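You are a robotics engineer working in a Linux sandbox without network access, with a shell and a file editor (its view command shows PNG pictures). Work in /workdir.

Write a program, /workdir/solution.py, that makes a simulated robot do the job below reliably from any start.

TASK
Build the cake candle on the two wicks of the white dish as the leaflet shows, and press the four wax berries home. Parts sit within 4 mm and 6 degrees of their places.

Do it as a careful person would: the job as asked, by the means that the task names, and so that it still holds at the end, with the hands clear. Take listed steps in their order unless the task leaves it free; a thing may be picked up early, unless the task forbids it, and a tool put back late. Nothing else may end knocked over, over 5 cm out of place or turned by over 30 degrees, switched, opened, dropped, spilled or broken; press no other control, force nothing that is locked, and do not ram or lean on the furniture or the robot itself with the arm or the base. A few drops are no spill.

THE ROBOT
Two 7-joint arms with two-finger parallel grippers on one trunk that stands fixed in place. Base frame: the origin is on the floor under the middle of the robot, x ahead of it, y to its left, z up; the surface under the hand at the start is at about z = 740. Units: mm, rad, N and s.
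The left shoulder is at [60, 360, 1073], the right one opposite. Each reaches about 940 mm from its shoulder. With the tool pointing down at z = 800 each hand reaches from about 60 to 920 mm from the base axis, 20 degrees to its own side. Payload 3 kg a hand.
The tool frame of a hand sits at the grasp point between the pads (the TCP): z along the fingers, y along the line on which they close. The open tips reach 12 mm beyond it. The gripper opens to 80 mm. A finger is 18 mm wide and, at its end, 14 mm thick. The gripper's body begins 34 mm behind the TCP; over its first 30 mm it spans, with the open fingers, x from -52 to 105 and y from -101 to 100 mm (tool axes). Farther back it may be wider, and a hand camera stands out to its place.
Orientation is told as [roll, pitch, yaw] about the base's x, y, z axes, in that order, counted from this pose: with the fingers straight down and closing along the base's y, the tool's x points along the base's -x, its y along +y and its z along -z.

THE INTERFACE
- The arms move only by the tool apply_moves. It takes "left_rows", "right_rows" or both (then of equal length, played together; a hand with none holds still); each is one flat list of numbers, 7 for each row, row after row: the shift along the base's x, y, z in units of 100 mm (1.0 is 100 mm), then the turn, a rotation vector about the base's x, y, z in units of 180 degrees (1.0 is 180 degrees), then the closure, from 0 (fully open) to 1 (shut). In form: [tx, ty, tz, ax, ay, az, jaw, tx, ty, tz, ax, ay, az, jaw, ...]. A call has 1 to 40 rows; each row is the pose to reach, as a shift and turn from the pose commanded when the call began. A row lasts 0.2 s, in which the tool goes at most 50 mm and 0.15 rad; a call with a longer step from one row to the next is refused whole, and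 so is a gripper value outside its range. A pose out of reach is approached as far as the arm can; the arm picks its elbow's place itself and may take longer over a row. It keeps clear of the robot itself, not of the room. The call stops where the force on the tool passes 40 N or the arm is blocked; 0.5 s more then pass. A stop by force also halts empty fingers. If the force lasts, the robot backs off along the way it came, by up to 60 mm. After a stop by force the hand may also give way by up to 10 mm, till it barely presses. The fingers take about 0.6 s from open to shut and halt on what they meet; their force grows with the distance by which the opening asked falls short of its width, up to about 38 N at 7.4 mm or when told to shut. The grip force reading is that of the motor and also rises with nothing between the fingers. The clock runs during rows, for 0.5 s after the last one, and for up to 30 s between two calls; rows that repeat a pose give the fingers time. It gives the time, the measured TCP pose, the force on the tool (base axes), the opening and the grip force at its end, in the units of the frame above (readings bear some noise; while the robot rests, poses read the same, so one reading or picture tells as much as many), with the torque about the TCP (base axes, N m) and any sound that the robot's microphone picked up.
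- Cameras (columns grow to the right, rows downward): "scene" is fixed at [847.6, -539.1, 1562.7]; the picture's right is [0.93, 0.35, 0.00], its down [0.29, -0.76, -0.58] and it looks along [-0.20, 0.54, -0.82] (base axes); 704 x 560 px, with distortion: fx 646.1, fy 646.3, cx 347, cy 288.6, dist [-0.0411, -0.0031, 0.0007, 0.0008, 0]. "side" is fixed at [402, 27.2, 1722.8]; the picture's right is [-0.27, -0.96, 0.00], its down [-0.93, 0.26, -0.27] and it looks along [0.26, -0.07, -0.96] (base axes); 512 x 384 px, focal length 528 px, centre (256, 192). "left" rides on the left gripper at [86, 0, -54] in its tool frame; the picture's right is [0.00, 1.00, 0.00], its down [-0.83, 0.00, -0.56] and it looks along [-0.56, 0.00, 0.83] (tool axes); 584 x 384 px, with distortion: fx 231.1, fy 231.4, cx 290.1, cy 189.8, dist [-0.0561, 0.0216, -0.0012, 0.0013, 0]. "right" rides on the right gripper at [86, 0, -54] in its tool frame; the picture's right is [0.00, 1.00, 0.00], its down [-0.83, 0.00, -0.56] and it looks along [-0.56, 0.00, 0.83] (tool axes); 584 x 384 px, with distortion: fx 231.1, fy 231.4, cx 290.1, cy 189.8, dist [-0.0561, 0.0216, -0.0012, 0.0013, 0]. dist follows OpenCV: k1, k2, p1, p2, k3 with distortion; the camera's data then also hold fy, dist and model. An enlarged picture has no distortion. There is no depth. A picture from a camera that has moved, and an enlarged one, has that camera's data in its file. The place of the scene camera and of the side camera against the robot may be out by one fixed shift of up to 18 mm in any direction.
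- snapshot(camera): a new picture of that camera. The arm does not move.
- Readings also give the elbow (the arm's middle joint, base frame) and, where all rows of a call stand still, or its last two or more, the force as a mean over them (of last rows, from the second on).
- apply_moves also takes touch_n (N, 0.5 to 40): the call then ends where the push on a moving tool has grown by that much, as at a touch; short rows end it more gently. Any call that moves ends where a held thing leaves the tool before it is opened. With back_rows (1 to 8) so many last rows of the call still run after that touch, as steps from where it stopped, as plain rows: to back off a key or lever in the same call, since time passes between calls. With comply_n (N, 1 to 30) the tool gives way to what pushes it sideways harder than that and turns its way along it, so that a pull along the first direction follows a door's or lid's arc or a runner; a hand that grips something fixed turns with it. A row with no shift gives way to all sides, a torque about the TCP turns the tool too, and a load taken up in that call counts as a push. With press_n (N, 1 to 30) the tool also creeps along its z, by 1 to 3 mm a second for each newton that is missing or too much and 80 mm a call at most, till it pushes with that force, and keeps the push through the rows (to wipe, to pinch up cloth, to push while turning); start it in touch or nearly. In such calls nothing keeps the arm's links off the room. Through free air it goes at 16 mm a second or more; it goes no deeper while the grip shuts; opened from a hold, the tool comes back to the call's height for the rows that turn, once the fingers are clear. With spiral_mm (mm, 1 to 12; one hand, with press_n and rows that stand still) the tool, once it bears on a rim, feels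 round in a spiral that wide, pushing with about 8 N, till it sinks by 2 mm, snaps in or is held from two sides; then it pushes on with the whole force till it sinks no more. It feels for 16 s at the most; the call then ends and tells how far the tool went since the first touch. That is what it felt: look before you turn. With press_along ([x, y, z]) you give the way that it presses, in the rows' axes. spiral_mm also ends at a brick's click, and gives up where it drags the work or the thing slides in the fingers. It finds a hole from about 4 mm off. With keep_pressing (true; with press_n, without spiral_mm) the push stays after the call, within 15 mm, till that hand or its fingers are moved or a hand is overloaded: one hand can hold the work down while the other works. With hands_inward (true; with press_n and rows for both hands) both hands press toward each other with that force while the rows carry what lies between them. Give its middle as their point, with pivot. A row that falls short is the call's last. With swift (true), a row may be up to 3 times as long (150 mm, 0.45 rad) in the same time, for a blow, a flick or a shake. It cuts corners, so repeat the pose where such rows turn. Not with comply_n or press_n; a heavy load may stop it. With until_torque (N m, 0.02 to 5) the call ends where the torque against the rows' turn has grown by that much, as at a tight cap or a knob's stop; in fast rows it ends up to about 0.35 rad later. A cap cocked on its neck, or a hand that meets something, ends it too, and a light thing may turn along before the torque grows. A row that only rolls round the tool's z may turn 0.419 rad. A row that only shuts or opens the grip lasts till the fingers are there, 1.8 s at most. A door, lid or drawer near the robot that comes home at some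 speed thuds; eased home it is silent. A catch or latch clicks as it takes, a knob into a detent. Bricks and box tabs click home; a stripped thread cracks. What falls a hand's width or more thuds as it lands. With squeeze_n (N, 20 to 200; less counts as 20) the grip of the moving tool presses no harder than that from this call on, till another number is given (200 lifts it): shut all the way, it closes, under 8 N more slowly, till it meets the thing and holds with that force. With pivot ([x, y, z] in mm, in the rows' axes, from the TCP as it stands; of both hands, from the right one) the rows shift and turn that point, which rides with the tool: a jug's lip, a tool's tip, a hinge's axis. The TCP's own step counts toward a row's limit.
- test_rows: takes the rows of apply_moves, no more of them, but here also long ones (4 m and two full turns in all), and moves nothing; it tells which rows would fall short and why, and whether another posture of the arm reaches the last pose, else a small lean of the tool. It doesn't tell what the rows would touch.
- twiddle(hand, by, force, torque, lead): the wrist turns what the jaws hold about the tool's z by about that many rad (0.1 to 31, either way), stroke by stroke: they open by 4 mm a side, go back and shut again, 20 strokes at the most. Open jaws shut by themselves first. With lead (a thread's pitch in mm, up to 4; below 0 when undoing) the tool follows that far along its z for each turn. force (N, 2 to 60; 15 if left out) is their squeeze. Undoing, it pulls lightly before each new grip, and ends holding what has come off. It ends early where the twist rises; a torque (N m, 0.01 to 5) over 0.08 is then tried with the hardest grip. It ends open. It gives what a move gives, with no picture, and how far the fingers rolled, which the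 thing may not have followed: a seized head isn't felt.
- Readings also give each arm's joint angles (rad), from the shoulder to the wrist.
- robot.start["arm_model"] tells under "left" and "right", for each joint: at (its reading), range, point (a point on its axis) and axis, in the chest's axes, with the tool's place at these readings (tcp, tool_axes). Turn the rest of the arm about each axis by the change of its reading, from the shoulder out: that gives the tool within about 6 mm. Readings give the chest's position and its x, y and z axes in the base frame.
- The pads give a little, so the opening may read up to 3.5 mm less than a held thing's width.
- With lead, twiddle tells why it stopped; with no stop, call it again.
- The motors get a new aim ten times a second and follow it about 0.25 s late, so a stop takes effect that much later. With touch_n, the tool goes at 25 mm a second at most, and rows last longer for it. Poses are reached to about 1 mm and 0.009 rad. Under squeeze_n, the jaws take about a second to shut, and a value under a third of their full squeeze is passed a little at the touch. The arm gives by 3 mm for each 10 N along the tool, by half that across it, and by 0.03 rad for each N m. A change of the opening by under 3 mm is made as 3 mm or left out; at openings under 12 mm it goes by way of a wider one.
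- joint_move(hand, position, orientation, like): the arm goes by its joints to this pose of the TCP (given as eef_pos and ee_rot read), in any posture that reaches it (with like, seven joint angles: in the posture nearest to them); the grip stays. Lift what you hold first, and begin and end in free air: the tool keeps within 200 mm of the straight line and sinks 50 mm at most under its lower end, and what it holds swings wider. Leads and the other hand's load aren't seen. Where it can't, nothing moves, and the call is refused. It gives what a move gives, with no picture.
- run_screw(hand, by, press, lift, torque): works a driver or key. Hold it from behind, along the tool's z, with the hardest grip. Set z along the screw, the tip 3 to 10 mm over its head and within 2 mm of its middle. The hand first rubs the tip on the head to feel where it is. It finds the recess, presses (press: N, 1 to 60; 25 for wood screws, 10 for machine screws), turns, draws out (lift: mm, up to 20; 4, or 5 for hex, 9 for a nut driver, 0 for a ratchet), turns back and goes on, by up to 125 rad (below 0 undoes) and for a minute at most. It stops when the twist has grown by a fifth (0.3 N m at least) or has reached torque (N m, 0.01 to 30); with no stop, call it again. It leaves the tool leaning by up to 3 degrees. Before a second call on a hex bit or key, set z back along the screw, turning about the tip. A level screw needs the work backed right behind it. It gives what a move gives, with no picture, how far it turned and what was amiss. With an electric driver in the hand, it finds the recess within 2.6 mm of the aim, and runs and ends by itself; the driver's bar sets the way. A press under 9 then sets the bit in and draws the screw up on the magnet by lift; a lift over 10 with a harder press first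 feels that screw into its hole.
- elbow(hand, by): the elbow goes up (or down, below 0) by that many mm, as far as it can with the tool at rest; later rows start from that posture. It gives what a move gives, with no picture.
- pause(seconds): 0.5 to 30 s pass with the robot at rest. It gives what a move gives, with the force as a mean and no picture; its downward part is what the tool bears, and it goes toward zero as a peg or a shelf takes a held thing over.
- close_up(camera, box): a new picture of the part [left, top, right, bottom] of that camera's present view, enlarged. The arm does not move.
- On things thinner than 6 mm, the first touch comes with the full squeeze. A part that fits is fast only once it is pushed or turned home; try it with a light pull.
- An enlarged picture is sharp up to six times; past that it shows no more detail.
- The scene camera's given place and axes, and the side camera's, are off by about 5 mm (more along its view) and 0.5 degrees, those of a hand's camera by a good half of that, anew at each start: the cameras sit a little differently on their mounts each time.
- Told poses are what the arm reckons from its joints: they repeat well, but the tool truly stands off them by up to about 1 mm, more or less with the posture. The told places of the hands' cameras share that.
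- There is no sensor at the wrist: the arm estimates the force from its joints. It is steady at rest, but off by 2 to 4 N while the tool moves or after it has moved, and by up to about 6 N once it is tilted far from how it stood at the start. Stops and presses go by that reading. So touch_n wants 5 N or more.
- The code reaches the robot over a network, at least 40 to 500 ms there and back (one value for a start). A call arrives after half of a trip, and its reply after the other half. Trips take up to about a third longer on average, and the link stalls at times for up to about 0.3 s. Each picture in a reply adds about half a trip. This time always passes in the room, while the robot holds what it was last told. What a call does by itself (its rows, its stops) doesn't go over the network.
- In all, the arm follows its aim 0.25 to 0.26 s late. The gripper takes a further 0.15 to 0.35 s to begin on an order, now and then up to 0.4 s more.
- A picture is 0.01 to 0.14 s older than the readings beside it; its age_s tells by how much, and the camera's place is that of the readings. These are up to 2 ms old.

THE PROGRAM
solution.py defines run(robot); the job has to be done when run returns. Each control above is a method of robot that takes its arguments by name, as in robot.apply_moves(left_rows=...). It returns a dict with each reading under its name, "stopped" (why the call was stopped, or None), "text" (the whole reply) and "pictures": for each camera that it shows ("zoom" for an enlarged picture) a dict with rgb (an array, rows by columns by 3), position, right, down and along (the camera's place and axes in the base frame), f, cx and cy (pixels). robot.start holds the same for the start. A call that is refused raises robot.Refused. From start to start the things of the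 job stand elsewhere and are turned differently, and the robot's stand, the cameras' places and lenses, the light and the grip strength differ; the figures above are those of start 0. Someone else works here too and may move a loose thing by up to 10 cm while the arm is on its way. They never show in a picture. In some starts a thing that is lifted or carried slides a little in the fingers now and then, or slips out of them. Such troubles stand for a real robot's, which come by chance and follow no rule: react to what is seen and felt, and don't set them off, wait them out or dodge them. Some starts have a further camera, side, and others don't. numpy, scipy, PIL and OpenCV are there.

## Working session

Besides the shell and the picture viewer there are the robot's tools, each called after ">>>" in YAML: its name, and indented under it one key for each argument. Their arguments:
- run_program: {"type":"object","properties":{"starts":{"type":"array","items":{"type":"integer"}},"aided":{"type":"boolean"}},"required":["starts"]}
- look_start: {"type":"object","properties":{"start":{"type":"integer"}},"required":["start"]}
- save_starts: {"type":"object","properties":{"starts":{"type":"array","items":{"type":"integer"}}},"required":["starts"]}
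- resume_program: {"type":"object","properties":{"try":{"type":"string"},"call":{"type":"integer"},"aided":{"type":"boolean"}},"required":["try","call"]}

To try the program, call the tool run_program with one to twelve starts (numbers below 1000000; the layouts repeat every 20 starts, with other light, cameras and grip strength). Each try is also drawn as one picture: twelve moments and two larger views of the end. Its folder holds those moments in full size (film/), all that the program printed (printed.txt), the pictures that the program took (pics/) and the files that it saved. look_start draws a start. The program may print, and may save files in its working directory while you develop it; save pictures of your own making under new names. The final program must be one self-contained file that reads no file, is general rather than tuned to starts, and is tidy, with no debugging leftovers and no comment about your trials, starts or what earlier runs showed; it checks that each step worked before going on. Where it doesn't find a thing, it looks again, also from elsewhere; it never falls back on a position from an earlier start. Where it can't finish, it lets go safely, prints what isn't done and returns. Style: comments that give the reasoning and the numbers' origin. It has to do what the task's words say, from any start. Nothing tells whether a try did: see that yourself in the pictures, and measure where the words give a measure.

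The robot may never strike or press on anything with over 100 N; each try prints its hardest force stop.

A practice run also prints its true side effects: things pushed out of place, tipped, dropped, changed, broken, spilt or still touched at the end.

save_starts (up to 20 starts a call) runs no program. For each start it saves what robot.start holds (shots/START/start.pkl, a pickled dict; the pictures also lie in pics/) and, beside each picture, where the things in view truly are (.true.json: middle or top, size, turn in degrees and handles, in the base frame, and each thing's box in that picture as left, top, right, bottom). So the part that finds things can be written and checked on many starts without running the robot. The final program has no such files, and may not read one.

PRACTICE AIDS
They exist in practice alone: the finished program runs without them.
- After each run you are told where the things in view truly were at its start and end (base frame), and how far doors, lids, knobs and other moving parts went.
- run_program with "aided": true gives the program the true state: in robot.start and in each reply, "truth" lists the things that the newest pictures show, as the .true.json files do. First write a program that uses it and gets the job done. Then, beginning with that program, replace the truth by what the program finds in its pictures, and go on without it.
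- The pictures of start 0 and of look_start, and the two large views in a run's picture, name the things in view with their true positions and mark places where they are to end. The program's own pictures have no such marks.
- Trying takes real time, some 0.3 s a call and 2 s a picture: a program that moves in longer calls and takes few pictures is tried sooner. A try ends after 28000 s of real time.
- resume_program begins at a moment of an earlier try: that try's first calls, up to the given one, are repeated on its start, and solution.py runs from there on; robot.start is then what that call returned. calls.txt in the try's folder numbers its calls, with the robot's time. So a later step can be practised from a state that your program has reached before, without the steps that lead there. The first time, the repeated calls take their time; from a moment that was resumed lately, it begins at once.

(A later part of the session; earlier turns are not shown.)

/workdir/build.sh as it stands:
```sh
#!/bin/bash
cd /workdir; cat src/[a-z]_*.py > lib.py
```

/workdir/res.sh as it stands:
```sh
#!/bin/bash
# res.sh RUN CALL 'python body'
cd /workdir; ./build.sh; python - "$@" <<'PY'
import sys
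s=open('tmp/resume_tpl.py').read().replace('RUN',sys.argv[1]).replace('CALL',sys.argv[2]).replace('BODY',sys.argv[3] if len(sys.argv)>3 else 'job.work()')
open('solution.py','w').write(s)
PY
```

```bash
cd /workdir; cat src/e_find.py; cat tmp/resume_tpl.py tmp/full.py tmp/drop.py
```

```text
# ---------------------------------------------------------------------------------------------
# Finding: the views vote on a map of the table
# ---------------------------------------------------------------------------------------------
CELL = 3.0
MAP_CORNER = np.array([270.0, -510.0])      # the map covers what the hands can reach
GRID = np.stack(np.meshgrid(np.arange(260), np.arange(340), indexing="ij"), -1) * CELL + MAP_CORNER


def cells(z):
    return np.dstack([GRID, np.full(GRID.shape[:2], z)])


def votes(views, images, points, quorum=1):
    """For each point, the mean of what the images (1, -1, or 0 for no say) show there; less where few have a say."""
    said = np.array([view.sample(view.pixels(points), image) for view, image in zip(views, images)])
    return said.sum(0) / np.maximum(np.abs(said).sum(0), quorum)


def footprint(part, margin=0.0):
    """The map's cells under a part."""
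    mask = np.zeros(GRID.shape[:2], np.uint8)
    indices = np.round((np.vstack(part.solids(margin))[:, :2] - MAP_CORNER) / CELL).astype(np.int32)
    return cv2.fillConvexPoly(mask, cv2.convexHull(indices[:, ::-1].copy()), 1) > 0


def best_rectangle(said, size, hollow):
    """The rectangle that is fullest, but for its hollow, and has least round it: score (to 1.5) and pose."""
    offsets = np.stack(np.meshgrid(*[np.arange(-36, 37) * CELL] * 2, indexing="ij"), -1)
    best = (-np.inf, None)
    for yaw in np.radians(np.arange(0, 180, 4)):
        local = np.abs(offsets @ flat(0, 0, 0, yaw)[:2, :2])
        outside = np.max(local - np.array(size) / 2, -1)
        inner, ring = (outside < -1) & np.any(2 * local >= hollow, -1), (outside > 2) & (outside < 12)
        scores = cv2.filter2D(said, -1, inner / inner.sum() - 0.5 * ring / ring.sum(), borderType=cv2.BORDER_CONSTANT)
        cell = np.unravel_index(np.argmax(scores), scores.shape)
        if scores[cell] > best[0]:
            best = (scores[cell], flat(*GRID[cell], TABLE, yaw))
    return best


def find_slab(views, kind, barred, neutral=()):
    """A layer or the dish outside the barred cells, or None. Neutral colours count neither way."""
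    images = [likeness(view, kind) for view in views]
    for (view, image), colour in product(zip(views, images), neutral):
        image[view.mask(colour)] = 0
    # Of the dish only the rim counts, which the cake leaves bare.
    size, hollow, top = (DISH, np.add(LAYER, 12), DISH_TOP) if kind == "dish" else (LAYER, (0, 0), THICKNESS[kind])
    score, pose = best_rectangle(np.where(barred, -0.3, votes(views, images, cells(TABLE + top))), size, hollow)
    note('slab', kind, score, pose[:2, 3])
    return Part(kind, pose) if score > (0.65 if kind == "dish" else 0.8) else None


def fallen_layers(views, kind, floor, borders, solids):
    """Guesses at a layer that rests on something: it fills room in which nearly all views show its colour."""
    likes = [likeness(view, kind, solids) for view in views]
    room = np.array([cells(z) for z in np.arange(floor + 3, TABLE + 120, 6)])
    labels, _ = ndimage.label(np.array([votes(views, likes, points, 4) > 0.7 for points in room]) & ~borders.in_leaflet(room))
    guesses = []
    for label in np.flatnonzero(np.bincount(labels.ravel())[1:] * 6 * CELL ** 2 > 15000) + 1:      # a quarter of a layer
        blob = room[labels == label]
        along = np.linalg.eigh(np.cov(blob.T))[1][:, -1]
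        middle = axes(blob.mean(0), along, across(UP, along))
        poses = [middle @ frame((shift, 0, 0), (roll, 0, 0)) @ frame((0, 0, -THICKNESS[kind] / 2))
                 for shift in range(-30, 31, 10) for roll in np.radians(range(-90, 91, 15))]
        guesses += sorted(poses, key=lambda pose: cover(Part(kind, pose), views, likes))[-3:]
    return guesses


def berry_spots(view, kind):
    """The pixels in the middle of the blobs that have a berry's colour and about its size."""
    mask = cv2.morphologyEx(view.mask(kind).astype(np.uint8), cv2.MORPH_CLOSE, np.ones((3, 3)))
    count, _, stats, middles = cv2.connectedComponentsWithStats(mask)
    if count < 2:
        return np.zeros((0, 2))
    # A berry shows about 300 square mm; the margins allow for slant and for a berry on the cake.
    area = stats[1:, cv2.CC_STAT_AREA] / view.scale(view.on_plane(middles[1:], TABLE + 10)) ** 2
    return middles[1:][(area > 70) & (area < 1100)]


def find_berries(views, kind):
    """Where the rays to blobs of this colour cross, as points in the order of their support."""
    rays = [(view, view.rays(spots)) for view in views if len(spots := berry_spots(view, kind))]
    clear = {view: view.clear() for view in views}
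    found = []
    for (one, these), (two, those) in combinations(rays, 2):
        for this, that in product(these, those):
            lengths = np.linalg.lstsq(np.c_[this, -that], two.eye - one.eye, rcond=None)[0]
            ends = one.eye + lengths[0] * this, two.eye + lengths[1] * that
            point = np.mean(ends, 0)
            if this @ that > 0.98 or norm(ends[0] - ends[1]) > 6 or not TABLE + 2 < point[2] < TABLE + WICK_TOP + 10:
                continue
            misses = np.array([norm(np.cross(point - view.eye, directions), axis=1).min() for view, directions in rays])
            seeing = sum(view.sample(view.pixels(point[None]), clear[view])[0] for view in views)
            if np.count_nonzero(misses < 7) > 0.55 * seeing:
                found.append((np.sum(np.maximum(7 - misses, 0)), point))
    points = []
    for _, point in sorted(found, key=lambda entry: -entry[0]):
        if all(norm(point - other) > 15 for other in points):
            points.append(point)
    return points


def berry_near(views, kind, point):
    """The middle of the berry that these close views show within 25 mm of the point."""
    rows, sums = [np.eye(3) * 0.02], [point * 0.02]        # with one view, the distance stays as it was
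    for view in views:
        scale = view.scale(point)
        # Wearing 3.5 mm off the blob takes away the peg and parts berries that touch.
        body = cv2.distanceTransform(ndimage.binary_fill_holes(view.mask(kind)).astype(np.uint8), cv2.DIST_L2, 3) > 3.5 * scale
        middles = cv2.connectedComponentsWithStats(body.astype(np.uint8))[3][1:]
        misses = norm(middles - view.pixels(point), axis=1) / scale
        if misses.min(initial=99) > 25:
            raise Trouble(f"the {kind} is not where it was")
        ray = view.rays(middles[np.argmin(misses)])[0]
        rows.append(np.eye(3) - np.outer(ray, ray))
        sums.append(rows[-1] @ view.eye)
    return np.linalg.lstsq(np.vstack(rows), np.concatenate(sums), rcond=None)[0]


def lying_berry(views, kind, point, *known):
    """The pose of the berry at this point, and how well it agrees: it is tried in all directions."""
    likes = [np.maximum(likeness(view, kind), -0.4) for view in views]     # masks err on the small side

    def merit(pose):
        return cover(Part(kind, pose), views, likes)

    # From upright: a blackberry rests at 87 degrees and a strawberry at 114; either may lean or stand.
    guesses = [flat(*point, heading) @ frame(turn=(0, tilt, 0))
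               for heading in np.radians(np.arange(0, 360, 20)) for tilt in np.radians([20, 55, 87, 114, 160])]
    fits = [fit(kind, guess, views, (4, 4, 4, 0.4, 0.4, 0), 5) for guess in (*sorted(guesses, key=merit)[-3:], *known)]
    pose, agreement = max(fits, key=lambda found: merit(found[0]))
    return raised(pose, max(0, TABLE - Part(kind, pose).surface()[:, 2].min())), agreement


def hole_near(view, place):
    """The middle of the dark hole within 6 mm of this pose's origin, in its xy plane; or None."""
    steps = np.arange(-40, 41) / 4
    points = np.stack(np.meshgrid(steps, steps, 0, indexing="ij"), -1)[:, :, 0]
    green = view.sample(view.pixels(put(place, points)))[..., 1]
    labels, count = ndimage.label(green < 0.55 * np.percentile(green, 70))
    for hole in sorted((points[labels == k + 1] for k in range(count)), key=len, reverse=True):
        if 4 < len(hole) / 16 < 70 and norm(hole.mean(0)) < 6:      # square mm: the holes are 4 and 6 mm wide
            note('hole', hole.mean(0), len(hole) / 16)
            return hole.mean(0)
    return None


def table_images(views, parts):
    """1 where a view shows bare table or one of the parts, -1 where it shows something else."""
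    solids = [solid for part in parts for solid in part.solids(5)]
    return [(2 * (view.mask("wood") | view.mask("mat") | view.covered(solids)).astype(np.float32) - 1) * view.clear() for view in views]


class Borders:
    """The table's near edge, and the leaflets that stand like tents in a row along its far side."""

    SIDEWAYS = np.arange(-540, 541, CELL)

    def __init__(self, views):
        images, middle = table_images(views, []), np.abs(GRID[0, :, 1]) < 300
        bare, xs, ys = votes(views, images, cells(TABLE))[:, middle], GRID[:, 0, 0], GRID[0, middle, 1]
        self.near = np.median(xs[np.argmin(np.cumsum(bare[:100] + 0.3, axis=0), 0)])
        # The cake's leaflet hides the table over more than half of this width, from one straight line on.
        far = xs[150 + np.argmax(np.cumsum(bare[150:], axis=0), 0)]
        lines = product(np.arange(-0.2, 0.2, 0.01), xs[150:230])
        slope, x = max(lines, key=lambda line: np.sum(np.maximum(5 - np.abs(far - line[0] * ys - line[1]), 0)))
        self.foot = flat(x, 0, TABLE, -np.arctan(slope))
        # Beside it parts may lie behind that line, as far back as a third of the views see the table.
        depths = np.arange(0, LEAFLET[1], CELL)
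        strip = put(self.foot, [[(depth, aside, 0) for aside in self.SIDEWAYS] for depth in depths])
        seen = ndimage.uniform_filter(votes(views, images, strip), (5, 1))
        spans = [np.abs(self.SIDEWAYS - centre) < LEAFLET[0] / 2 + 3 for centre in np.arange(-300, 301, CELL)]
        self.depths = ndimage.median_filter(np.max(depths[:, None] * (seen > -0.3), axis=0), 9)
        self.depths[min(spans, key=lambda span: seen[2:4, span].sum())] = 0
        # The other leaflets are the white patches at the row's ends. They may stand before the line.
        white = votes(views, [likeness(view, "white") for view in views], strip - 90 * self.foot[:3, 0]) > 0.7
        for rows, columns in ndimage.find_objects(ndimage.label(ndimage.binary_opening(white, np.ones((4, 4))))[0]):
            if np.abs(self.SIDEWAYS[columns]).max() > 430:
                self.depths[columns] = np.minimum(self.depths[columns], depths[rows.start] - 90)
        note('leaflet', x, slope, self.SIDEWAYS[min(spans, key=lambda span: seen[2:4, span].sum())].mean())

    def beyond_foot(self, points):
        return put(inv(self.foot), points)[..., 0]

    def in_leaflet(self, points):
        local = put(inv(self.foot), points)
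        return local[..., 0] > np.interp(local[..., 1], self.SIDEWAYS, self.depths) - 4

    def surface(self):
        """Points on the leaflets' two sheets. They lean by 20 degrees; 17 are on the safe side."""
        feet = np.c_[self.depths, self.SIDEWAYS, np.zeros(len(self.depths))]
        slope = np.tan(np.radians(17))
        return np.vstack([put(self.foot, feet + (x, 0, z)) for z in np.arange(0, LEAFLET[2] + 12, 8) for x in (z * slope, LEAFLET[1] - z * slope)])


def find_blocks(views):
    """The berry block has the table's colour, so it is known by its row of four dark holes."""
    images = []
    for view in views:
        green = view.colours[..., 2]
        dark = cv2.morphologyEx(green, cv2.MORPH_BLACKHAT, np.ones((9, 9))) > 0.3
        images.append((2 * cv2.dilate(dark.astype(np.float32), np.ones((3, 3))) - 1) * view.clear())
    labels, _ = ndimage.label(votes(views, images, cells(TABLE + BLOCK[2])) > 0.2)
    holes = np.array([GRID[patch].mean((0, 1)) for patch in ndimage.find_objects(labels) if max(labels[patch].shape) < 7])
    blocks = []
    for a, b in combinations(holes, 2):
        if abs(norm(b - a) - 3 * BLOCK_PITCH) < 4 and all(norm(holes - a - (b - a) * k / 3, axis=1).min() < 3.5 for k in (1, 2)):
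            blocks.append(Part("block", flat(*(a + b) / 2, TABLE, np.arctan2(*(b - a)[::-1]))))
    return blocks


def find_clutter(views, parts, borders):
    """Points that fill the other things: the room through which nearly no view sees the table."""
    images = table_images(views, parts)
    for view, image in zip(views, images):
        rows, columns = np.nonzero(image < 0)
        spots = view.on_plane(np.c_[columns, rows], TABLE)
        image[rows, columns] *= (spots[:, 0] > borders.near + 6) & (borders.beyond_foot(spots) < -8)    # not floor or leaflet
    points = []
    for z in TABLE + np.arange(6, 64, 8):                                     # the tape gun is 58 high
        points.append(cells(z + 3)[ndimage.binary_opening(votes(views, images, cells(z)) < -0.6, np.ones((3, 3)))])
    return np.vstack(points)


import sys; sys.path.insert(0,'/workdir')
from lib import *
import dbg
def run(robot):
    dbg.attach(robot); dbg.count(robot); job=dbg.restore(robot,'RUN',CALL); dbg.checkpoints()
    try:
        BODY
    finally: dbg.finish()
import sys; sys.path.insert(0,'/workdir')
from lib import *
import dbg
def run(robot):
    dbg.attach(robot); dbg.count(robot); dbg.checkpoints(); job=Job(robot)
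    try: job.work()
    finally: dbg.finish()
import sys; sys.path.insert(0,'/workdir')
from lib import *
import dbg, lib
def run(robot):
    dbg.attach(robot); dbg.count(robot); dbg.checkpoints(('add_layer',)); job=Job(robot)
    rng=np.random.default_rng(int(robot.start['pictures']['left']['rgb'].sum())); done=set(); orig=Job.thread
    def thread(job,hand):
        sc=job.scene
        if sc.stacked in done: return orig(job,hand)
        done.add(sc.stacked); layer=hand.load
        cost,turn,_=job.release(hand,inv(layer.pose),sc.obstacles(sc.dish))
        if np.isinf(cost): return orig(job,hand)
        seat=sc.seat(sc.stacked); target=at_least(seat@flat(0,0,0,turn)@inv(layer.pose),CRUISE)
        hand.move(at_least(hand.pose,CRUISE)); P=hand.path([target],8); n=max(1,int(len(P)*rng.uniform(.25,.95)))
        hand.move(*P[:n][::-4][::-1]); dbg.note('DROP',layer.kind,(hand.pose@layer.pose)[:3,3]); hand.open(70)
        raise Trouble('test drop')
    Job.thread=thread
    osv=Job.survey
    def survey(job):
        osv(job); st=robot.snapshot(camera='scene'); 
        for t in st.get('truth',[]):
            if 'wax' in str(t.get('name')) and 'berry' not in t['name'] and done: dbg.note('   true',{k:v for k,v in t.items() if k!='box'})
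    try:
        sc=job.scene
        all(job.achieve(lambda: sc.stacked>level, job.add_layer) for level in range(6)); job.clear_hands(); print('stacked',sc.stacked)
    finally: dbg.finish()
```

```bash
cd /workdir; cat src/c_hand.py; ls runs/051_start114/state_*
```

```text
# ---------------------------------------------------------------------------------------------
# The hands
# ---------------------------------------------------------------------------------------------
FINGER_TIP = 12.0                      # beyond the TCP
FINGER_HALF = 9.0                      # half a finger's width
NO_LIMIT = {"squeeze_n": 200}          # under a limit the jaws creep and may end 3 mm off the opening asked


def hand_boxes(opening):
    """The hand as boxes (x, y and z ranges) in the tool frame, as the other hand's camera measured it."""
    finger = [((-9, 9), (0, 14.5), (-6, FINGER_TIP)), ((-10, 10), (6, 20), (-15, -6)), ((-11, 11), (8, 26), (-34, -15))]
    boxes = [(x, sorted(side * (opening / 2 + np.array(y))), z) for side in (1, -1) for x, y, z in finger]
    return np.array(boxes + [
        ((-19, 19), (-101, 101), (-100, -34)),                                             # palm
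        ((-28, 28), (-101, 101), (-104, -66)), ((-33, 33), (-50, 50), (-106, -58)),        # its thicker back
        ((-52, -29), (-17, 17), (-81, -44)),                                               # box on its back
        ((72, 105), (-14, 14), (-81, -47)), ((25, 90), (-14, 14), (-100, -72)),            # camera, stalk
        ((-45, 45), (-45, 45), (-240, -106)), ((-80, -40), (40, 80), (-140, -106))], float)    # wrist, knob


def corners(box, margin=0.0):
    return np.array(list(product(*(np.asarray(box) + (-margin, margin)))))


def around(point, radius):
    return point + corners([(-radius, radius)] * 3) * 0.75


class Hand:
    """One arm with its gripper and camera."""

    SHOULDER = np.array([60.0, 360.0, 1073.0])
    WRIST_RANGE = (-3.648, 2.077)      # of the last joint

    def __init__(self, body, name):
        self.body, self.name = body, name
        self.side = 1 if name == "left" else -1
        self.shoulder = self.SHOULDER * (1, self.side, 1)
        self.closure = 0.0
        self.load = None               # the Part that it holds, with its pose in the tool frame
        picture = body.robot.start["pictures"][name]
        self.told_mount = inv(self.pose) @ camera_pose(picture)
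        self.mount = self.told_mount
        self.wood = None
        self.first_angles = self.reading("joint angles")
        self.first_view = View(self, picture)

    def reading(self, key):
        return np.array(self.body.state[f"{self.name}_{key}"], float)

    @property
    def pose(self):
        roll, pitch, yaw = np.degrees(self.reading("ee_rot"))
        return aim(self.reading("eef_pos"), yaw, pitch, roll)

    @property
    def opening(self):
        return float(self.reading("gripper_width"))

    def posture(self, pose):
        """Spare reach, wrist bend and last joint angle at a pose, with the elbow up.

        From the arm's model: the wrist lies 207 behind the TCP and 88 aside; shoulder to elbow
        is 327 and elbow to wrist 393, and the forearm's axis is 0.21 rad steeper than that line.
        """
        z = pose[:3, 2]
        behind = pose[:3, 3] - 207 * z
        aside = across((self.shoulder - behind) * (1, 1, 0), z)
        for _ in range(4):
            line = behind + 88 * aside - self.shoulder
            length = norm(line)
            slope = np.arccos(np.clip((393 ** 2 + length ** 2 - 327 ** 2) / (2 * 393 * length), -1, 1)) + 0.21
            forearm = unit(line) * np.cos(slope) - across(UP, unit(line)) * np.sin(slope)
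            aside = unit(aside - 2 * across(forearm, z))
        middle = np.mean(self.WRIST_RANGE)
        last = self.side * np.arctan2(aside @ pose[:3, 1], aside @ pose[:3, 0])
        return 719 - length, np.arccos(forearm @ z), middle + wrap(last - middle)

    def strain(self, pose):
        """0 for an easy pose, about 1 at the arm's limits, infinite beyond them."""
        spare, bend, last = self.posture(pose)
        room = min(last - self.WRIST_RANGE[0], self.WRIST_RANGE[1] - last)
        if spare < 4 or room < 0.06 or bend < 0.1:
            return np.inf
        return max(0, 1 - spare / 40) + max(0, 1 - room / 0.5) + max(0, 1 - bend / 0.45)

    def full_yaw(self, pose, last):
        """The tool's yaw, counted on through full turns as the last joint's angle has it."""
        outward = pose[:2, 3] - self.shoulder[:2]
        expected = np.arctan2(outward[1], outward[0]) + self.side * last
        return expected + wrap(yaw_and_lean(pose)[0] - expected)

    def path(self, targets, step=40.0, turn=0.13):
        """Poses along straight lines through the targets, turning the way the wrist can."""
        poses, start = [], self.pose
        yaw, lean = self.full_yaw(start, self.reading("joint angles")[6]), yaw_and_lean(start)[1]
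        for end in targets:
            distance, angle = gap(start, end)
            new_yaw, new_lean = yaw_and_lean(end)
            new_yaw = yaw + wrap(new_yaw - yaw) if angle < 0.3 else self.full_yaw(end, self.posture(end)[2])
            count = int(max(distance / step, (abs(new_yaw - yaw) + norm(new_lean - lean)) / turn)) + 1
            for part in np.arange(1, count + 1) / count:
                position = start[:3, 3] + part * (end[:3, 3] - start[:3, 3])
                poses.append(flat(*position, yaw + part * (new_yaw - yaw)) @ frame(turn=lean + part * (new_lean - lean)) @ DOWN)
            start, yaw, lean = end, new_yaw, new_lean
        return poses

    def rows(self, poses):
        here, rows, last = self.pose, [], np.zeros(3)
        for pose in poses:
            turn = turn_of(pose @ inv(here))
            last = min(turn, turn - 2 * np.pi * unit(turn), key=lambda way: norm(way - last))    # on past half a turn
            rows += [*(pose[:3, 3] - here[:3, 3]) / 100, *last / np.pi, self.closure]
        return {f"{self.name}_rows": [float(value) for value in rows]}

    def play(self, poses, **options):
        """Runs through the poses, under half a turn to a call; returns why it stopped, or None."""
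        for first in range(0, len(poses), 22):
            stopped = self.body.call("apply_moves", **self.rows(poses[first:first + 22]), **options)
            if stopped:
                return stopped
        return None

    def can(self, *targets):
        """Whether the robot itself expects to get through these poses from where the hand is."""
        try:
            return "in reach" in self.body.robot.test_rows(**self.rows(self.path(targets, 150, 0.7)))["text"]
        except self.body.robot.Refused:
            return False

    def move(self, *targets, step=40.0, opening=None):
        """A move through free air, which has to arrive."""
        if opening is not None:
            self.closure = 1 - opening / 80
        poses = self.path(targets, step)
        stopped = self.play(poses, **({} if opening is None else NO_LIMIT))
        for _ in range(2):
            # The arm may stall where its wrist has to swing round, and a move out of a touch first unbends it.
            stalled = stopped and "blocked" in stopped and norm(self.reading("wrist_force")) < 10
            if stalled or not stopped and gap(self.pose, targets[-1])[0] > 2.5:
                reached = np.argmin([np.dot(gap(self.pose, pose), (1, 300)) for pose in poses])
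                stopped = self.play(self.path(poses[reached:], step))
        distance, angle = gap(self.pose, targets[-1])
        if stopped or distance > 4 or angle > 0.04:
            raise Trouble(f"the {self.name} hand fell short by {distance:.0f} mm and {angle:.2f} rad ({stopped})")

    def untwist(self):
        """Goes back to the start's posture. Left alone, the joints wander toward their limits."""
        if np.abs(self.reading("joint angles") - self.first_angles)[:5].max() > 0.8:
            with suppress(Trouble):
                self.body.call("joint_move", hand=self.name, position=self.reading("eef_pos").tolist(),
                               orientation=self.reading("ee_rot").tolist(), like=self.first_angles.tolist())
            note('untwist', self.name, self.reading("joint angles"), self.body.state["stopped"])

    def is_holding(self):
        """Jaws that lose what they hold shut to under 1 mm; a berry is the thinnest load."""
        return self.load is not None and self.opening > 12

    def settle(self, target, within=0.5):
        """The joints stick and slip by about 1 mm, so a move is repeated till it ends close, above all sideways."""
        for attempt in range(7):
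            miss = norm((self.pose[:3, 3] - target[:3, 3]) * (1, 1, 0.5))
            if miss < within + 0.04 * attempt and gap(self.pose, target)[1] < 0.01:
                return
            self.move(target, step=15)

    def feel(self, target, force=7.0, step=3.0):
        """Goes toward the target until it touches something; returns how far it stayed short.

        A stop takes effect 0.25 s late, so the last 8 mm, where a touch is expected, go slowly.
        """
        direction = unit(target[:3, 3] - self.pose[:3, 3])
        far = [pose for pose in self.path([target], step) if gap(pose, target)[0] > 8]
        near = [pose for pose in self.path([target], 1.5) if gap(pose, target)[0] <= 8]
        self.play(far + near, touch_n=force)
        return float((target[:3, 3] - self.pose[:3, 3]) @ direction)

    def open(self, opening):
        self.closure, self.load = 1 - opening / 80, None
        self.play([self.pose], **NO_LIMIT)
        self.body.call("pause", seconds=0.5)       # the fingers may begin that late

    def shut(self, force):
        self.closure = 1.0
        self.play([self.pose], squeeze_n=force)
        self.body.call("pause", seconds=0.5)

    def finger_tips(self):
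        return [put(self.pose, corners(box, 1)) for box in hand_boxes(self.opening)[[0, 3]]]

    def snapshot(self):
        return View(self, self.body.robot.snapshot(camera=self.name)["pictures"][self.name])

    def close_up(self, points, before=()):
        """An enlarged picture of the part of the view that holds these points, with solids before them."""
        whole = self.first_view
        pixels = whole.pixels(points, self.pose @ self.mount)
        middle, half = (pixels.max(0) + pixels.min(0)) / 2, np.maximum(np.ptp(pixels, axis=0) / 2 + 4, 32)
        low, high = np.maximum(middle - half, 0), np.minimum(middle + half, whole.size)
        if np.any(high - low < 16):
            raise Trouble(f"the {self.name} camera does not face what it should look at")
        reply = self.body.robot.close_up(camera=self.name, box=[int(v) for v in (*low, *high)])
        return View(self, reply["pictures"]["zoom"], before)

    def facing(self, point, distance, yaw, pitch):
        """The tool pose whose camera has the point in the middle of its picture."""
        pose = aim((0, 0, 0), yaw, pitch)
        return frame(point - put(pose @ self.mount, (0, 0, distance))) @ pose


class Body:
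    """The robot with its latest readings."""

    def __init__(self, robot):
        self.robot, self.state, self.hands = robot, robot.start, []
        self.hands = [Hand(self, name) for name in HANDS]
        self.snapped = False           # whether the microphone has heard a snap since this was last reset

    def call(self, control, **arguments):
        try:
            self.state = getattr(self.robot, control)(**arguments)
        except self.robot.Refused as refusal:
            raise Trouble(f"{control} was refused: {refusal}") from refusal
        self.snapped |= "snap" in str(self.state.get("heard"))
        return self.state["stopped"]

    def other(self, hand):
        return self.hands[1 - self.hands.index(hand)]


runs/051_start114/state_106.pkl
runs/051_start114/state_1092.pkl
runs/051_start114/state_1193.pkl
runs/051_start114/state_122.pkl
runs/051_start114/state_1342.pkl
runs/051_start114/state_135.pkl
runs/051_start114/state_1450.pkl
runs/051_start114/state_152.pkl
runs/051_start114/state_1578.pkl
runs/051_start114/state_166.pkl
runs/051_start114/state_1714.pkl
runs/051_start114/state_179.pkl
runs/051_start114/state_1818.pkl
runs/051_start114/state_1942.pkl
runs/051_start114/state_2062.pkl
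runs/051_start114/state_2077.pkl
runs/051_start114/state_211.pkl
runs/051_start114/state_2111.pkl
runs/051_start114/state_2168.pkl
runs/051_start114/state_2230.pkl
runs/051_start114/state_2264.pkl
runs/051_start114/state_227.pkl
runs/051_start114/state_2320.pkl
runs/051_start114/state_2417.pkl
runs/051_start114/state_2481.pkl
runs/051_start114/state_259.pkl
runs/051_start114/state_26.pkl
runs/051_start114/state_2627.pkl
runs/051_start114/state_2685.pkl
runs/051_start114/state_2725.pkl
runs/051_start114/state_2759.pkl
runs/051_start114/state_2816.pkl
runs/051_start114/state_282.pkl
runs/051_start114/state_2880.pkl
runs/051_start114/state_2944.pkl
runs/051_start114/state_3062.pkl
runs/051_start114/state_3125.pkl
runs/051_start114/state_315.pkl
runs/051_start114/state_3190.pkl
runs/051_start114/state_3254.pkl
runs/051_start114/state_3413.pkl
runs/051_start114/state_3478.pkl
runs/051_start114/state_372.pkl
runs/051_start114/state_471.pkl
runs/051_start114/state_58.pkl
runs/051_start114/state_594.pkl
runs/051_start114/state_652.pkl
runs/051_start114/state_68.pkl
runs/051_start114/state_764.pkl
runs/051_start114/state_80.pkl
runs/051_start114/state_889.pkl
runs/051_start114/state_96.pkl
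runs/051_start114/state_999.pkl
```

```bash
cd /workdir; cat src/b_view.py src/d_fit.py; cat dbg.py
```

```text
# ---------------------------------------------------------------------------------------------
# Pictures
# ---------------------------------------------------------------------------------------------
def camera_pose(picture):
    return axes(picture["position"], picture["right"], picture["along"])


class View:
    """One picture of a hand's camera, with the pose and the opening that the hand had.

    The camera is placed by the hand's reading, not by its own told place: the two part by up to
    2 mm with the posture, and the hand moves by the former. Solids before the view are not looked at.
    """

    def __init__(self, hand, picture, before=()):
        self.hand, self.before = hand, list(before)
        self.opening = hand.opening
        self.tool = hand.pose
        self.tools = {each: each.pose for each in hand.body.hands}
        self.focal = np.array([picture["f"], picture.get("fy", picture["f"])])
        self.centre = np.array([picture["cx"], picture["cy"]])
        self.dist = np.array(picture.get("dist", np.zeros(5)), float)
        self.rgb = picture["rgb"]
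        self.image = cv2.GaussianBlur(self.rgb.astype(np.float32), (0, 0), 0.8)
        self.size = np.array(self.rgb.shape[1::-1])

    @property
    def pose(self):
        return self.tool @ self.hand.mount

    @property
    def eye(self):
        return self.pose[:3, 3]

    def pixels(self, points, pose=None):
        """Where points of the base frame show; those behind the camera land far outside."""
        local = put(inv(self.pose if pose is None else pose), points)
        xy = np.clip(local[..., :2] / np.maximum(local[..., 2:], 1e-3), -3, 3)
        if self.dist.any():
            k1, k2, p1, p2, _ = self.dist
            x, y = xy[..., 0], xy[..., 1]
            r2 = np.minimum(x * x + y * y, 3.0)      # the polynomial only holds within the picture
            gain = 1 + k1 * r2 + k2 * r2 * r2
            xy = np.stack([x * gain + 2 * p1 * x * y + p2 * (r2 + 2 * x * x),
                           y * gain + p1 * (r2 + 2 * y * y) + 2 * p2 * x * y], -1)
        return xy * self.focal + self.centre

    def shows(self, points):
        pixels = self.pixels(points)
        return np.all((pixels > 0) & (pixels < self.size), -1)

    def rays(self, pixels):
        xy = (np.asarray(pixels, float).reshape(-1, 1, 2) - self.centre) / self.focal
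        xy = cv2.undistortPoints(xy, np.eye(3), self.dist)[:, 0]
        return unit(np.c_[xy, np.ones(len(xy))]) @ self.pose[:3, :3].T

    def on_plane(self, pixels, z):
        rays = self.rays(pixels)
        return self.eye + rays * (z - self.eye[2]) / np.minimum(rays[:, 2:], -1e-3)

    def scale(self, points):
        """Pixels per mm at these points."""
        return self.focal[0] / np.maximum(put(inv(self.pose), points)[..., 2], 1.0)

    def sample(self, pixels, image=None):
        image = self.image if image is None else image
        grid = np.asarray(pixels, np.float32).reshape(len(pixels), -1, 2)
        values = cv2.remap(image, grid, None, cv2.INTER_LINEAR)
        return values.reshape(np.shape(pixels)[:-1] + image.shape[2:])

    def covered(self, solids):
        """The mask of the picture that these convex solids (each a set of points) hide."""
        mask = np.zeros(self.size[::-1], np.uint8)
        for points in solids:
            hull = cv2.convexHull(np.round(self.pixels(points)).astype(np.int32))
            cv2.fillConvexPoly(mask, hull, 1)
        return mask

    def clear(self, solids=(), margin=1.0):
        """The mask of what is hidden neither by the hand itself nor by these solids."""
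        own = [put(self.tool, corners(box, margin)) for box in hand_boxes(self.opening)[:7]]      # fingers and palm
        mask = 1 - self.covered(own + self.before + list(solids))
        mask[[0, 1, -2, -1]] = mask[:, [0, 1, -2, -1]] = 0
        return mask

    def logs(self):
        """Log R/G, log B/G and log G of each pixel. The 3 calms the grain in the dark."""
        red, green, blue = np.moveaxis(np.log(self.image + 3), 2, 0)
        return np.dstack([red - green, blue - green, green])

    def wood(self):
        """The wood's colour: the median of the yellow-brown pixels, far the most of the table."""
        logs = self.logs()[::3, ::3].reshape(-1, 3)
        hue = WOOD_HUE if self.hand.wood is None else self.hand.wood[:2]
        woody = np.all(np.abs(logs[:, :2] - hue) < (0.12, 0.22), 1)
        if woody.mean() < 0.05 and self.hand.wood is not None:
            return self.hand.wood
        return np.median(logs[woody] if woody.any() else logs, 0)

    @cached_property
    def colours(self):
        """Each pixel's colour in the terms of COLOUR."""
        return self.logs() - np.r_[self.hand.wood[:2], self.wood()[2]].astype(np.float32)

    def mask(self, kind):
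        """The pixels that have the colour of this kind of thing."""
        if kind in PROFILE:            # berries are dark in green and lean to magenta, like nothing near them
            red, blue = self.colours[..., 0] + WOOD_HUE[0], self.colours[..., 1] + WOOD_HUE[1]
            # Near sure pixels the test is milder: blur mixes a thin peg with what lies behind it, and
            # a strawberry's rim mirrors the table over some 3 mm.
            if kind == "strawberry":
                sure, maybe = (red > 0.65) & (blue > -0.35), (red > 0.55) & (blue < red - 0.55)
                near = self.focal[0] / 45
            else:
                sure = (red + blue > 0.33) & (blue > 0.08) & (red < 0.65) & (blue > red - 0.25)
                maybe = (red + blue > 0.03) & (blue > red - 0.38) & (red > 0.1) & (self.colours[..., 2] < -0.3)
                near = 8
            return sure | (maybe & (cv2.dilate(sure.astype(np.uint8), np.ones((2 * int(near) + 1,) * 2)) > 0))
        middle, spread = COLOUR["white" if kind in ("cream", "dish") else kind]
        return np.all(np.abs(self.colours - middle) < spread, -1)


# ---------------------------------------------------------------------------------------------
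# Measuring: a part's outline is laid over the pictures and moved till it fits
# ---------------------------------------------------------------------------------------------
def slab(size, rings, corner=4.5):
    """A block with rounded corners, from rings of (inset, height) over its underside's middle."""
    points = []
    for (inset, z), quarter, step in product(rings, range(4), range(4)):
        angle = (quarter + step / 3) * np.pi / 2
        sign = np.sign([np.cos((quarter + 0.5) * np.pi / 2), np.sin((quarter + 0.5) * np.pi / 2)])
        centre = sign * (np.array(size) / 2 - corner - inset)
        points.append([*(centre + corner * np.array([np.cos(angle), np.sin(angle)])), z])
    return np.array(points)


def lathe(profile):
    """A round solid about the z axis, from (z, radius) pairs."""
    angles = np.arange(24) * np.pi / 12
    return np.array([[r * np.cos(a), r * np.sin(a), z] for z, r in profile for a in angles])


# Each shape is a list of convex pieces. The cream is a plate with a rim of beads; its shape spans their crowns.
SHAPES = {kind: [slab(LAYER, [(0, 0), (0, thickness)])] for kind, thickness in THICKNESS.items()}
BEAD = lathe([(5 + 5 * np.sin(angle), 5.2 * np.cos(angle)) for angle in np.linspace(-1.2, 1.2, 7)])
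SHAPES["cream"] = [np.vstack([slab(LAYER, [(3, 0), (3, 10)], 3)] + [BEAD + (x, y, 0) for x in (-55, 55) for y in (-20, 20)])]
SHAPES["dish"] = [slab(DISH, [(0.5, 2), (0, 4), (0, 7), (1.5, DISH_TOP)], 5)]
SHAPES["block"] = [slab(BLOCK[:2], [(0, 0), (0, BLOCK[2])])]
TOP_FACES = {kind: [slab(LAYER, [(0, THICKNESS[kind])])] for kind in THICKNESS if kind != "cream"}
SHAPES.update({kind: [lathe(profile), lathe(PEG)] for kind, profile in PROFILE.items()})
# A finger pad's outline as its own camera sees it, from the middle of its gripping face.
SHAPES["pad"] = [np.array([[side * x, y, z] for side in (1, -1) for y in (0.6, 9.4)
                           for x, z in ((9.45, -5.3), (9.45, 6.2), (8.7, 9.1), (6.55, 11.25), (3.65, 12))])]


@cache
def surface_points(kind):
    points = np.vstack(SHAPES[kind])
    if kind in PROFILE:
        return points
    (x, y, top) = points.max(0)
    return np.array(list(product(np.linspace(-x, x, int(x / 2.5)), np.linspace(-y, y, int(y / 2.5)), (top / 3, top))))


@dataclass(eq=False)
class Part:
    kind: str
    pose: np.ndarray       # of a slab: its underside's middle, x along it; of a berry: z to the tip

    @property
    def place(self):
        return self.pose[:3, 3]

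    @property
    def is_berry(self):
        return self.kind in PROFILE

    @property
    def lies_flat(self):
        """Whether a layer rests on the table alone. The lowest thing to lean on is the dish's rim."""
        return self.surface()[:, 2].max() < TABLE + THICKNESS[self.kind] + DISH_TOP - 1.5

    def surface(self):
        """Points on it, close enough together that no finger passes between them."""
        return put(self.pose, surface_points(self.kind))

    def solids(self, margin=0.0):
        """The convex pieces in the base frame, each blown up by the margin."""
        return [put(self.pose, piece + margin * np.sign(piece - piece.mean(0))) for piece in SHAPES[self.kind]]


def outline(view, pieces, pose):
    """Points of convex pieces on their common outline in a view, with pixels and outward normals."""
    found, hulls = [], []
    for piece in pieces:
        pixels = view.pixels(put(pose, piece)).astype(np.float32)
        order = cv2.convexHull(pixels, returnPoints=False)[:, 0]
        order = np.r_[order, order[0]]
        run = np.r_[0, np.cumsum(norm(np.diff(pixels[order], axis=0), axis=1))]
        stops = np.linspace(0, run[-1], int(np.clip(run[-1] / 4, 24, 140)), endpoint=False)
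        points, ahead = [np.stack([np.interp(stops + lead, run, piece[order, k]) for k in range(3)], 1) for lead in (0, 0.5)]
        here = view.pixels(put(pose, points))
        tangents = unit(view.pixels(put(pose, ahead)) - here)
        found.append((points, here, tangents[:, ::-1] * (1, -1)))
        hulls.append(pixels[order])
    bare = [[all(cv2.pointPolygonTest(hull, tuple(pixel), True) < -2 for k, hull in enumerate(hulls) if k != own)
             for pixel in found[own][1]] for own in range(len(found))]
    return [np.vstack([piece[column][keep] for piece, keep in zip(found, bare)]) for column in range(3)]


def likeness(view, kind, solids=()):
    """1 where a view has the part's colour, -1 where not, 0 where the hand or a solid is before it."""
    return (2 * view.mask(kind).astype(np.float32) - 1) * view.clear(solids)


def cover(part, views, likes):
    """The square mm of its own colour that a part covers in the views, less those of other colours."""
    return sum(like[view.covered(part.solids()) > 0].sum() / view.scale(part.place) ** 2 for view, like in zip(views, likes))


class Trace:
    """Where a part's outline truly runs in a view, within a reach (mm) of where it is expected."""

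    def __init__(self, view, like, kind, pose, reach):
        points, pixels, normals = outline(view, TOP_FACES.get(kind, SHAPES[kind]), pose)
        if kind == "cream":            # only at the crowns, 10 mm apart, does it reach its shape's outline
            beads = points[:, :2] + (55, 20)
            points[:, :2] -= np.where(np.abs(points[:, :2]) < (55, 20), wrap(beads, 10), 0)
            pixels = view.pixels(put(pose, points))
        scale = view.scale(put(pose, points))
        span = int(np.clip(reach * np.median(scale), 3, 90)) + 4
        steps = np.arange(-span, span + 1.0)
        lines = view.sample(pixels[:, None] + steps[:, None] * normals[:, None], like)
        seen = np.all(lines[:, span - 4:span + 5] != 0, 1)
        # Going outward, the part ends where the longest run of its colour ends.
        total = np.cumsum(lines - 1e-3, axis=1)
        end = np.argmax(total - np.minimum.accumulate(total, axis=1), axis=1)
        near = np.take_along_axis(lines, np.clip(end[:, None] + np.arange(-3, 5), 0, 2 * span), 1)
        good = (near[:, :3].mean(1) > 0.3) & (near[:, -3:].mean(1) < -0.3) & (end >= 3) & (end < 2 * span - 3)
        shift = steps[end] + 0.5
        if kind in TOP_FACES:
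            # Where a side shows beyond the top's edge, only its shade marks that edge. It is
            # taken once the other edges have brought the outline close.
            side = np.sum((view.pixels(put(pose, points * (1, 1, 0))) - pixels) * normals, 1)
            shift[side > 1] = 0
            good = np.where(side > 1, (side > 4) & (reach < 2.5) & seen & (lines[:, span - 3] > 0), good)
            seen &= (side <= 1) | (side > 4)
        # The colour test shifts a blurred edge a little; the steepest change of colour does not.
        fine = shift[:, None] + np.arange(-3.5, 4, 0.5)
        colours = view.sample(pixels[:, None] + fine[..., None] * normals[:, None])
        weight = np.sum((colours[:, 2:] - colours[:, :-2]) ** 2, axis=2) ** 2 + 1e-6
        shift = np.sum(weight * fine[:, 1:-1], 1) / weight.sum(1)
        self.view, self.points, self.normals, self.scale = view, points[good], normals[good], scale[good]
        self.pixels = (pixels + shift[:, None] * normals)[good]
        self.visible = np.count_nonzero(seen | good)

    def misfit(self, pose, camera=None):
        """By how many mm the outline at this pose passes each traced point."""
        return np.sum((self.view.pixels(put(pose, self.points), camera) - self.pixels) * self.normals, 1) / self.scale


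def fit(kind, guess, views, slack, reach=8.0, solids=(), holder=None):
    """The pose that fits these views best, and the share of the visible outline that agrees with it.

    slack tells how far the pose may be from the guess, along and about its own axes (mm, rad).
    The pose of a part that a hand holds is given and returned in that hand's frame.
    """
    likes = [likeness(view, kind, solids) for view in views]
    slack = np.array(slack, float)
    # Knobbly outlines may run a little inside or outside the shape; one view cannot tell that from distance.
    swell = 0.0 if kind in TOP_FACES else 0.5 if kind in PROFILE else 0.1 if len(views) == 1 else 1.0
    state = np.zeros(10)

    def pose_of(state):
        return guess @ frame(state[:3] * slack[:3], state[3:6] * slack[3:])

    def shown(state):
        """The part's pose for each view. The two arms' told poses disagree by up to 2 mm."""
        if holder is None:
            return [pose_of(state)] * len(views)
        return [frame(2 * state[7:] * (view.hand is not holder)) @ view.tools[holder] @ pose_of(state) for view in views]

    def errors(state):
        return [trace.misfit(pose) + swell * state[6] for trace, pose in zip(traces, shown(state))]

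    for width in np.maximum([reach, reach * 0.6, reach * 0.3, 1.5, 1.0], 1.0):
        traces = [Trace(view, like, kind, pose, width) for view, like, pose in zip(views, likes, shown(state))]
        state = least_squares(lambda s: np.r_[tamed(np.concatenate(errors(s)), width / 2), s], state, max_nfev=8).x
    agreeing = sum(np.count_nonzero(np.abs(error) < 1 + 1 / trace.scale) for trace, error in zip(traces, errors(state)))
    return pose_of(state), agreeing / max(sum(trace.visible for trace in traces), 24)


def tamed(errors, width):
    """Errors whose squares grow only slowly beyond the width, so that stray ones count for little."""
    return np.sign(errors) * width * np.sqrt(np.log1p((errors / width) ** 2))


def calibrate(hand, views, parts):
    """Finds how the camera truly sits on the hand, and with that where these flat parts lie.

    It is the one mount with which all views agree on the parts and show the pads in their places.
    """
    sightings = [(view, likeness(view, part.kind), k) for view in views for k, part in enumerate(parts) if view.shows(part.place)]
    pads = [(view, 2 * view.mask("pad").astype(np.float32) - 1, view.tool @ flat(0, 0, 0, turn) @ frame((0, view.opening / 2, 0)))
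            for view in views for turn in (0, np.pi)]
    state = np.zeros(6 + 3 * len(parts))

    def unpack(state):
        mount = hand.told_mount @ frame(state[:3], state[3:6] / 200)
        return mount, [part.pose @ flat(x, y, 0, turn / 50) for part, (x, y, turn) in zip(parts, state[6:].reshape(-1, 3))]

    for reach in (12, 8, 4, 2, 1.5):
        hand.mount, poses = unpack(state)
        traces = [(Trace(view, like, parts[k].kind, poses[k], reach), k) for view, like, k in sightings]
        pad_traces = [(Trace(view, like, "pad", pose, reach * 0.7), pose) for view, like, pose in pads]

        def misfit(state):
            mount, poses = unpack(state)
            errors = [trace.misfit(poses[k], trace.view.tool @ mount) for trace, k in traces]
            errors += [2 * trace.misfit(pose, trace.view.tool @ mount) for trace, pose in pad_traces]
            return np.r_[tamed(np.concatenate(errors), reach / 4), state / 10]

        state = least_squares(misfit, state, max_nfev=6).x
    hand.mount, poses = unpack(state)
    for part, pose in zip(parts, poses):
        part.pose = pose


"development only: records every view and call"
import pickle, numpy as np, time
import lib
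LOG=[]; CALLS=[]
def attach(robot):
    oi=lib.View.__init__
    def init(s,hand,picture,before=()):
        oi(s,hand,picture,before); s.n=len(LOG)
        st=hand.body.state
        LOG.append(dict(picture,before=before,tools={h.name:p for h,p in s.tools.items()},tag=TAG[0],hand=hand.name,opening=s.opening,told=hand.told_mount,mount=hand.mount,wood=hand.wood,t=st['t'],state={k:v for k,v in st.items() if k.startswith(('left_','right_'))}))
    lib.View.__init__=init
TAG=['']
def save(): pickle.dump(LOG,open('log.pkl','wb'))
class FH:
    def __init__(s,e): s.name=e['hand']; s.told_mount=e['told']; s.mount=e['mount']; s.wood=e['wood']; s.opening=e['opening']; s.side=1 if s.name=='left' else -1; s.body=type('B',(),{'hands':[]})
def load(run,shared=False):
    L=pickle.load(open(f'/workdir/runs/{run}/log.pkl','rb')); H={}; V=[]
    for e in L:
        h=H.setdefault(e['hand'],FH(e)) if shared else FH(e)
        st=e['state']; r,p,y=np.degrees(st[h.name+'_ee_rot']); h.pose=lib.aim(st[h.name+'_eef_pos'],y,p,r); h.opening=e['opening']; v=lib.View(h,e,e.get('before',())); v.e=e; v.tag=e['tag']; V.append(v)
    return V
def fmt(x):
    if isinstance(x,(tuple,list,np.ndarray)) and np.ndim(x)>0: return '['+' '.join(fmt(y) for y in x)+']'
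    if isinstance(x,(float,np.floating,np.ndarray)): return f'{float(x):.2f}' if abs(x)<10 else f'{float(x):.1f}'
    return str(x)
NOTES=[]
def note(*a):
    NOTES.append(f'{len(LOG)-1} c{NC[0]} '+' '.join(fmt(x) for x in a))
NC=[0]
lib.note=note
def count(robot):
    for n in('apply_moves','snapshot','close_up','test_rows','pause','joint_move','elbow'):
        def wrap(f,n=n):
            def g(*a,**k):
                NC[0]+=1; r=f(*a,**k)
                t=r.get('text','') if isinstance(r,dict) else ''
                if n=='apply_moves' and r.get('stopped') and 'as much as was asked' not in r['stopped']: note('STOP',r['stopped'][:160],r['left_eef_pos'],r['right_eef_pos'])
                if 'sound' in t or 'heard' in t or 'click' in t or 'thud' in t: note('SOUND',[l for l in t.split('\n') if any(w in l for w in('sound','heard','click','thud'))])
                if n=='test_rows' and 'in reach' not in t or 'fall short' in t and 'eef' not in t: note('CANNOT',t[:300].replace('\n',' | '))
                return r
            return g
        setattr(robot,n,wrap(getattr(robot,n)))
def finish():
    save(); open('notes.txt','w').write('\n'.join(NOTES)+'\n')
def checkpoints(names=('add_layer','add_berry','stand_up','insert','press_home','thread')):
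    "saves the job's state as each step begins"
    for n in names:
        def wrap(f,n):
            def g(job,*a,**k):
                r=job.body.robot; job.body.robot=None
                st=job.body.state; job.body.state={k:v for k,v in st.items() if k!='pictures'}
                pickle.dump(job,open(f'state_{NC[0]}.pkl','wb')); job.body.robot=r; job.body.state=st
                note('>>',n,*[getattr(x,'name',x) for x in a])
                return f(job,*a,**k)
            return g
        setattr(lib.Job,n,wrap(getattr(lib.Job,n),n))
def restore(robot,run,call):
    job=pickle.load(open(f'/workdir/runs/{run}/state_{call}.pkl','rb')); job.body.robot=robot; NC[0]=call
    for h in job.hands:
        if not hasattr(h,'first_angles'): h.first_angles=np.array([0.2,-0.1,0.08,2.2,0,1,0.3])
    return job
_r=restore
def restore(robot,run,call):
    job=_r(robot,run,call)
    if not hasattr(job.scene,'blocks'): job.scene.blocks=[]
    return job
```

```bash
cd /workdir; ./res.sh 051_start114 259 'job.scene.stacked=5; job.up_to_date=False; job.work()'; cat solution.py
```

```text
import sys; sys.path.insert(0,'/workdir')
from lib import *
import dbg
def run(robot):
    dbg.attach(robot); dbg.count(robot); job=dbg.restore(robot,'051_start114',259); dbg.checkpoints()
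    try:
        job.scene.stacked=5; job.up_to_date=False; job.work()
    finally: dbg.finish()
```

>>> resume_program:
  try: "051_start114"
  call: 259

```text
start 114: the program ran to its end; ended at 1260 s after 627 calls; force stops 0; side effects: none; picture: runs/052_start114/film.png
truly, at the start (base frame, mm): wicked cake dish middle [635.0, 35.0, 787.0], turned -90.0 degrees; brown wax sponge middle [693.0, 227.0, 747.0], turned 153.0 degrees; wax cream layer middle [762.0, -189.0, 745.0], turned -136.0 degrees; pink wax sponge middle [566.0, -127.0, 747.0], turned 101.0 degrees; wax cream layer middle [537.0, 163.0, 745.0], turned -1.0 degrees; yellow wax sponge middle [530.0, 253.0, 747.0], turned -15.0 degrees; green wax icing middle [498.0, 18.0, 746.0], turned 162.0 degrees; wax strawberry middle [548.0, 94.0, 750.0], turned -143.0 degrees; wax blackberry middle [742.0, -89.0, 749.0], turned -29.0 degrees; wax blackberry middle [833.0, -99.0, 749.0], turned -127.0 degrees; wax strawberry middle [790.0, 45.0, 750.0], turned 7.0 degrees; unwicked tin middle [620.0, -358.0, 753.0], turned -90.0 degrees; unwicked tin middle [712.0, -358.0, 753.0], turned -90.0 degrees; red tape gun middle [603.0, 376.0, 769.0], turned 0.0 degrees; wick bar middle [817.0, -338.0, 745.0], turned 0.0 degrees; berry block middle [740.0, 35.0, 748.0], turned -90.0 degrees
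truly, at the end (base frame, mm): wicked cake dish middle [636.0, 36.0, 787.0], turned -90.0 degrees; brown wax sponge middle [635.0, 35.0, 756.0], turned 90.0 degrees; wax cream layer middle [636.0, 35.0, 792.0], turned -90.0 degrees; pink wax sponge middle [636.0, 36.0, 780.0], turned 90.0 degrees; wax cream layer middle [636.0, 36.0, 768.0], turned 91.0 degrees; yellow wax sponge middle [636.0, 36.0, 804.0], turned -90.0 degrees; green wax icing middle [636.0, 36.0, 816.0], turned -90.0 degrees; wax strawberry middle [636.0, -12.0, 829.0], turned -136.0 degrees; wax blackberry middle [636.0, 23.0, 827.0], turned -90.0 degrees; wax blackberry middle [636.0, 49.0, 827.0], turned 75.0 degrees; wax strawberry middle [636.0, 84.0, 829.0], turned -75.0 degrees; red tape gun middle [603.0, 376.0, 769.0], turned 0.0 degrees; unwicked tin middle [620.0, -450.0, 753.0], turned -90.0 degrees; unwicked tin middle [620.0, -358.0, 753.0], turned -90.0 degrees; brown carton back bottom flap middle [486.0, 585.0, 750.0], turned to 0.0 degrees (shut 90.0, open 0.0); unwicked tin middle [712.0, -450.0, 753.0], turned -90.0 degrees
truly, parts that move: brown carton right bottom flap turns from 90 (shut) to 0 (open) degrees: -0 at the start, -0 to -0 on the way, -0 at the end; brown carton back bottom flap turns from 90 (shut) to 0 (open) degrees: 0 at the start, 0 to 0 on the way, 0 at the end; brown carton right wall turns from 90 (shut) to 0 (open) degrees: 2 at the start, 2 to 2 on the way, 2 at the end; brown carton right top flap turns from 90 (shut) to 0 (open) degrees: -0 at the start, -0 to -0 on the way, -0 at the end; brown carton back wall turns from 90 (shut) to 0 (open) degrees: 178 at the start, 178 to 178 on the way, 178 at the end; brown carton back top flap turns from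 90 (shut) to 0 (open) degrees: 0 at the start, 0 to 0 on the way, 0 at the end
Starting afresh: there is no room to take the blackberry.
The cake candle is built and its berries are home.
```

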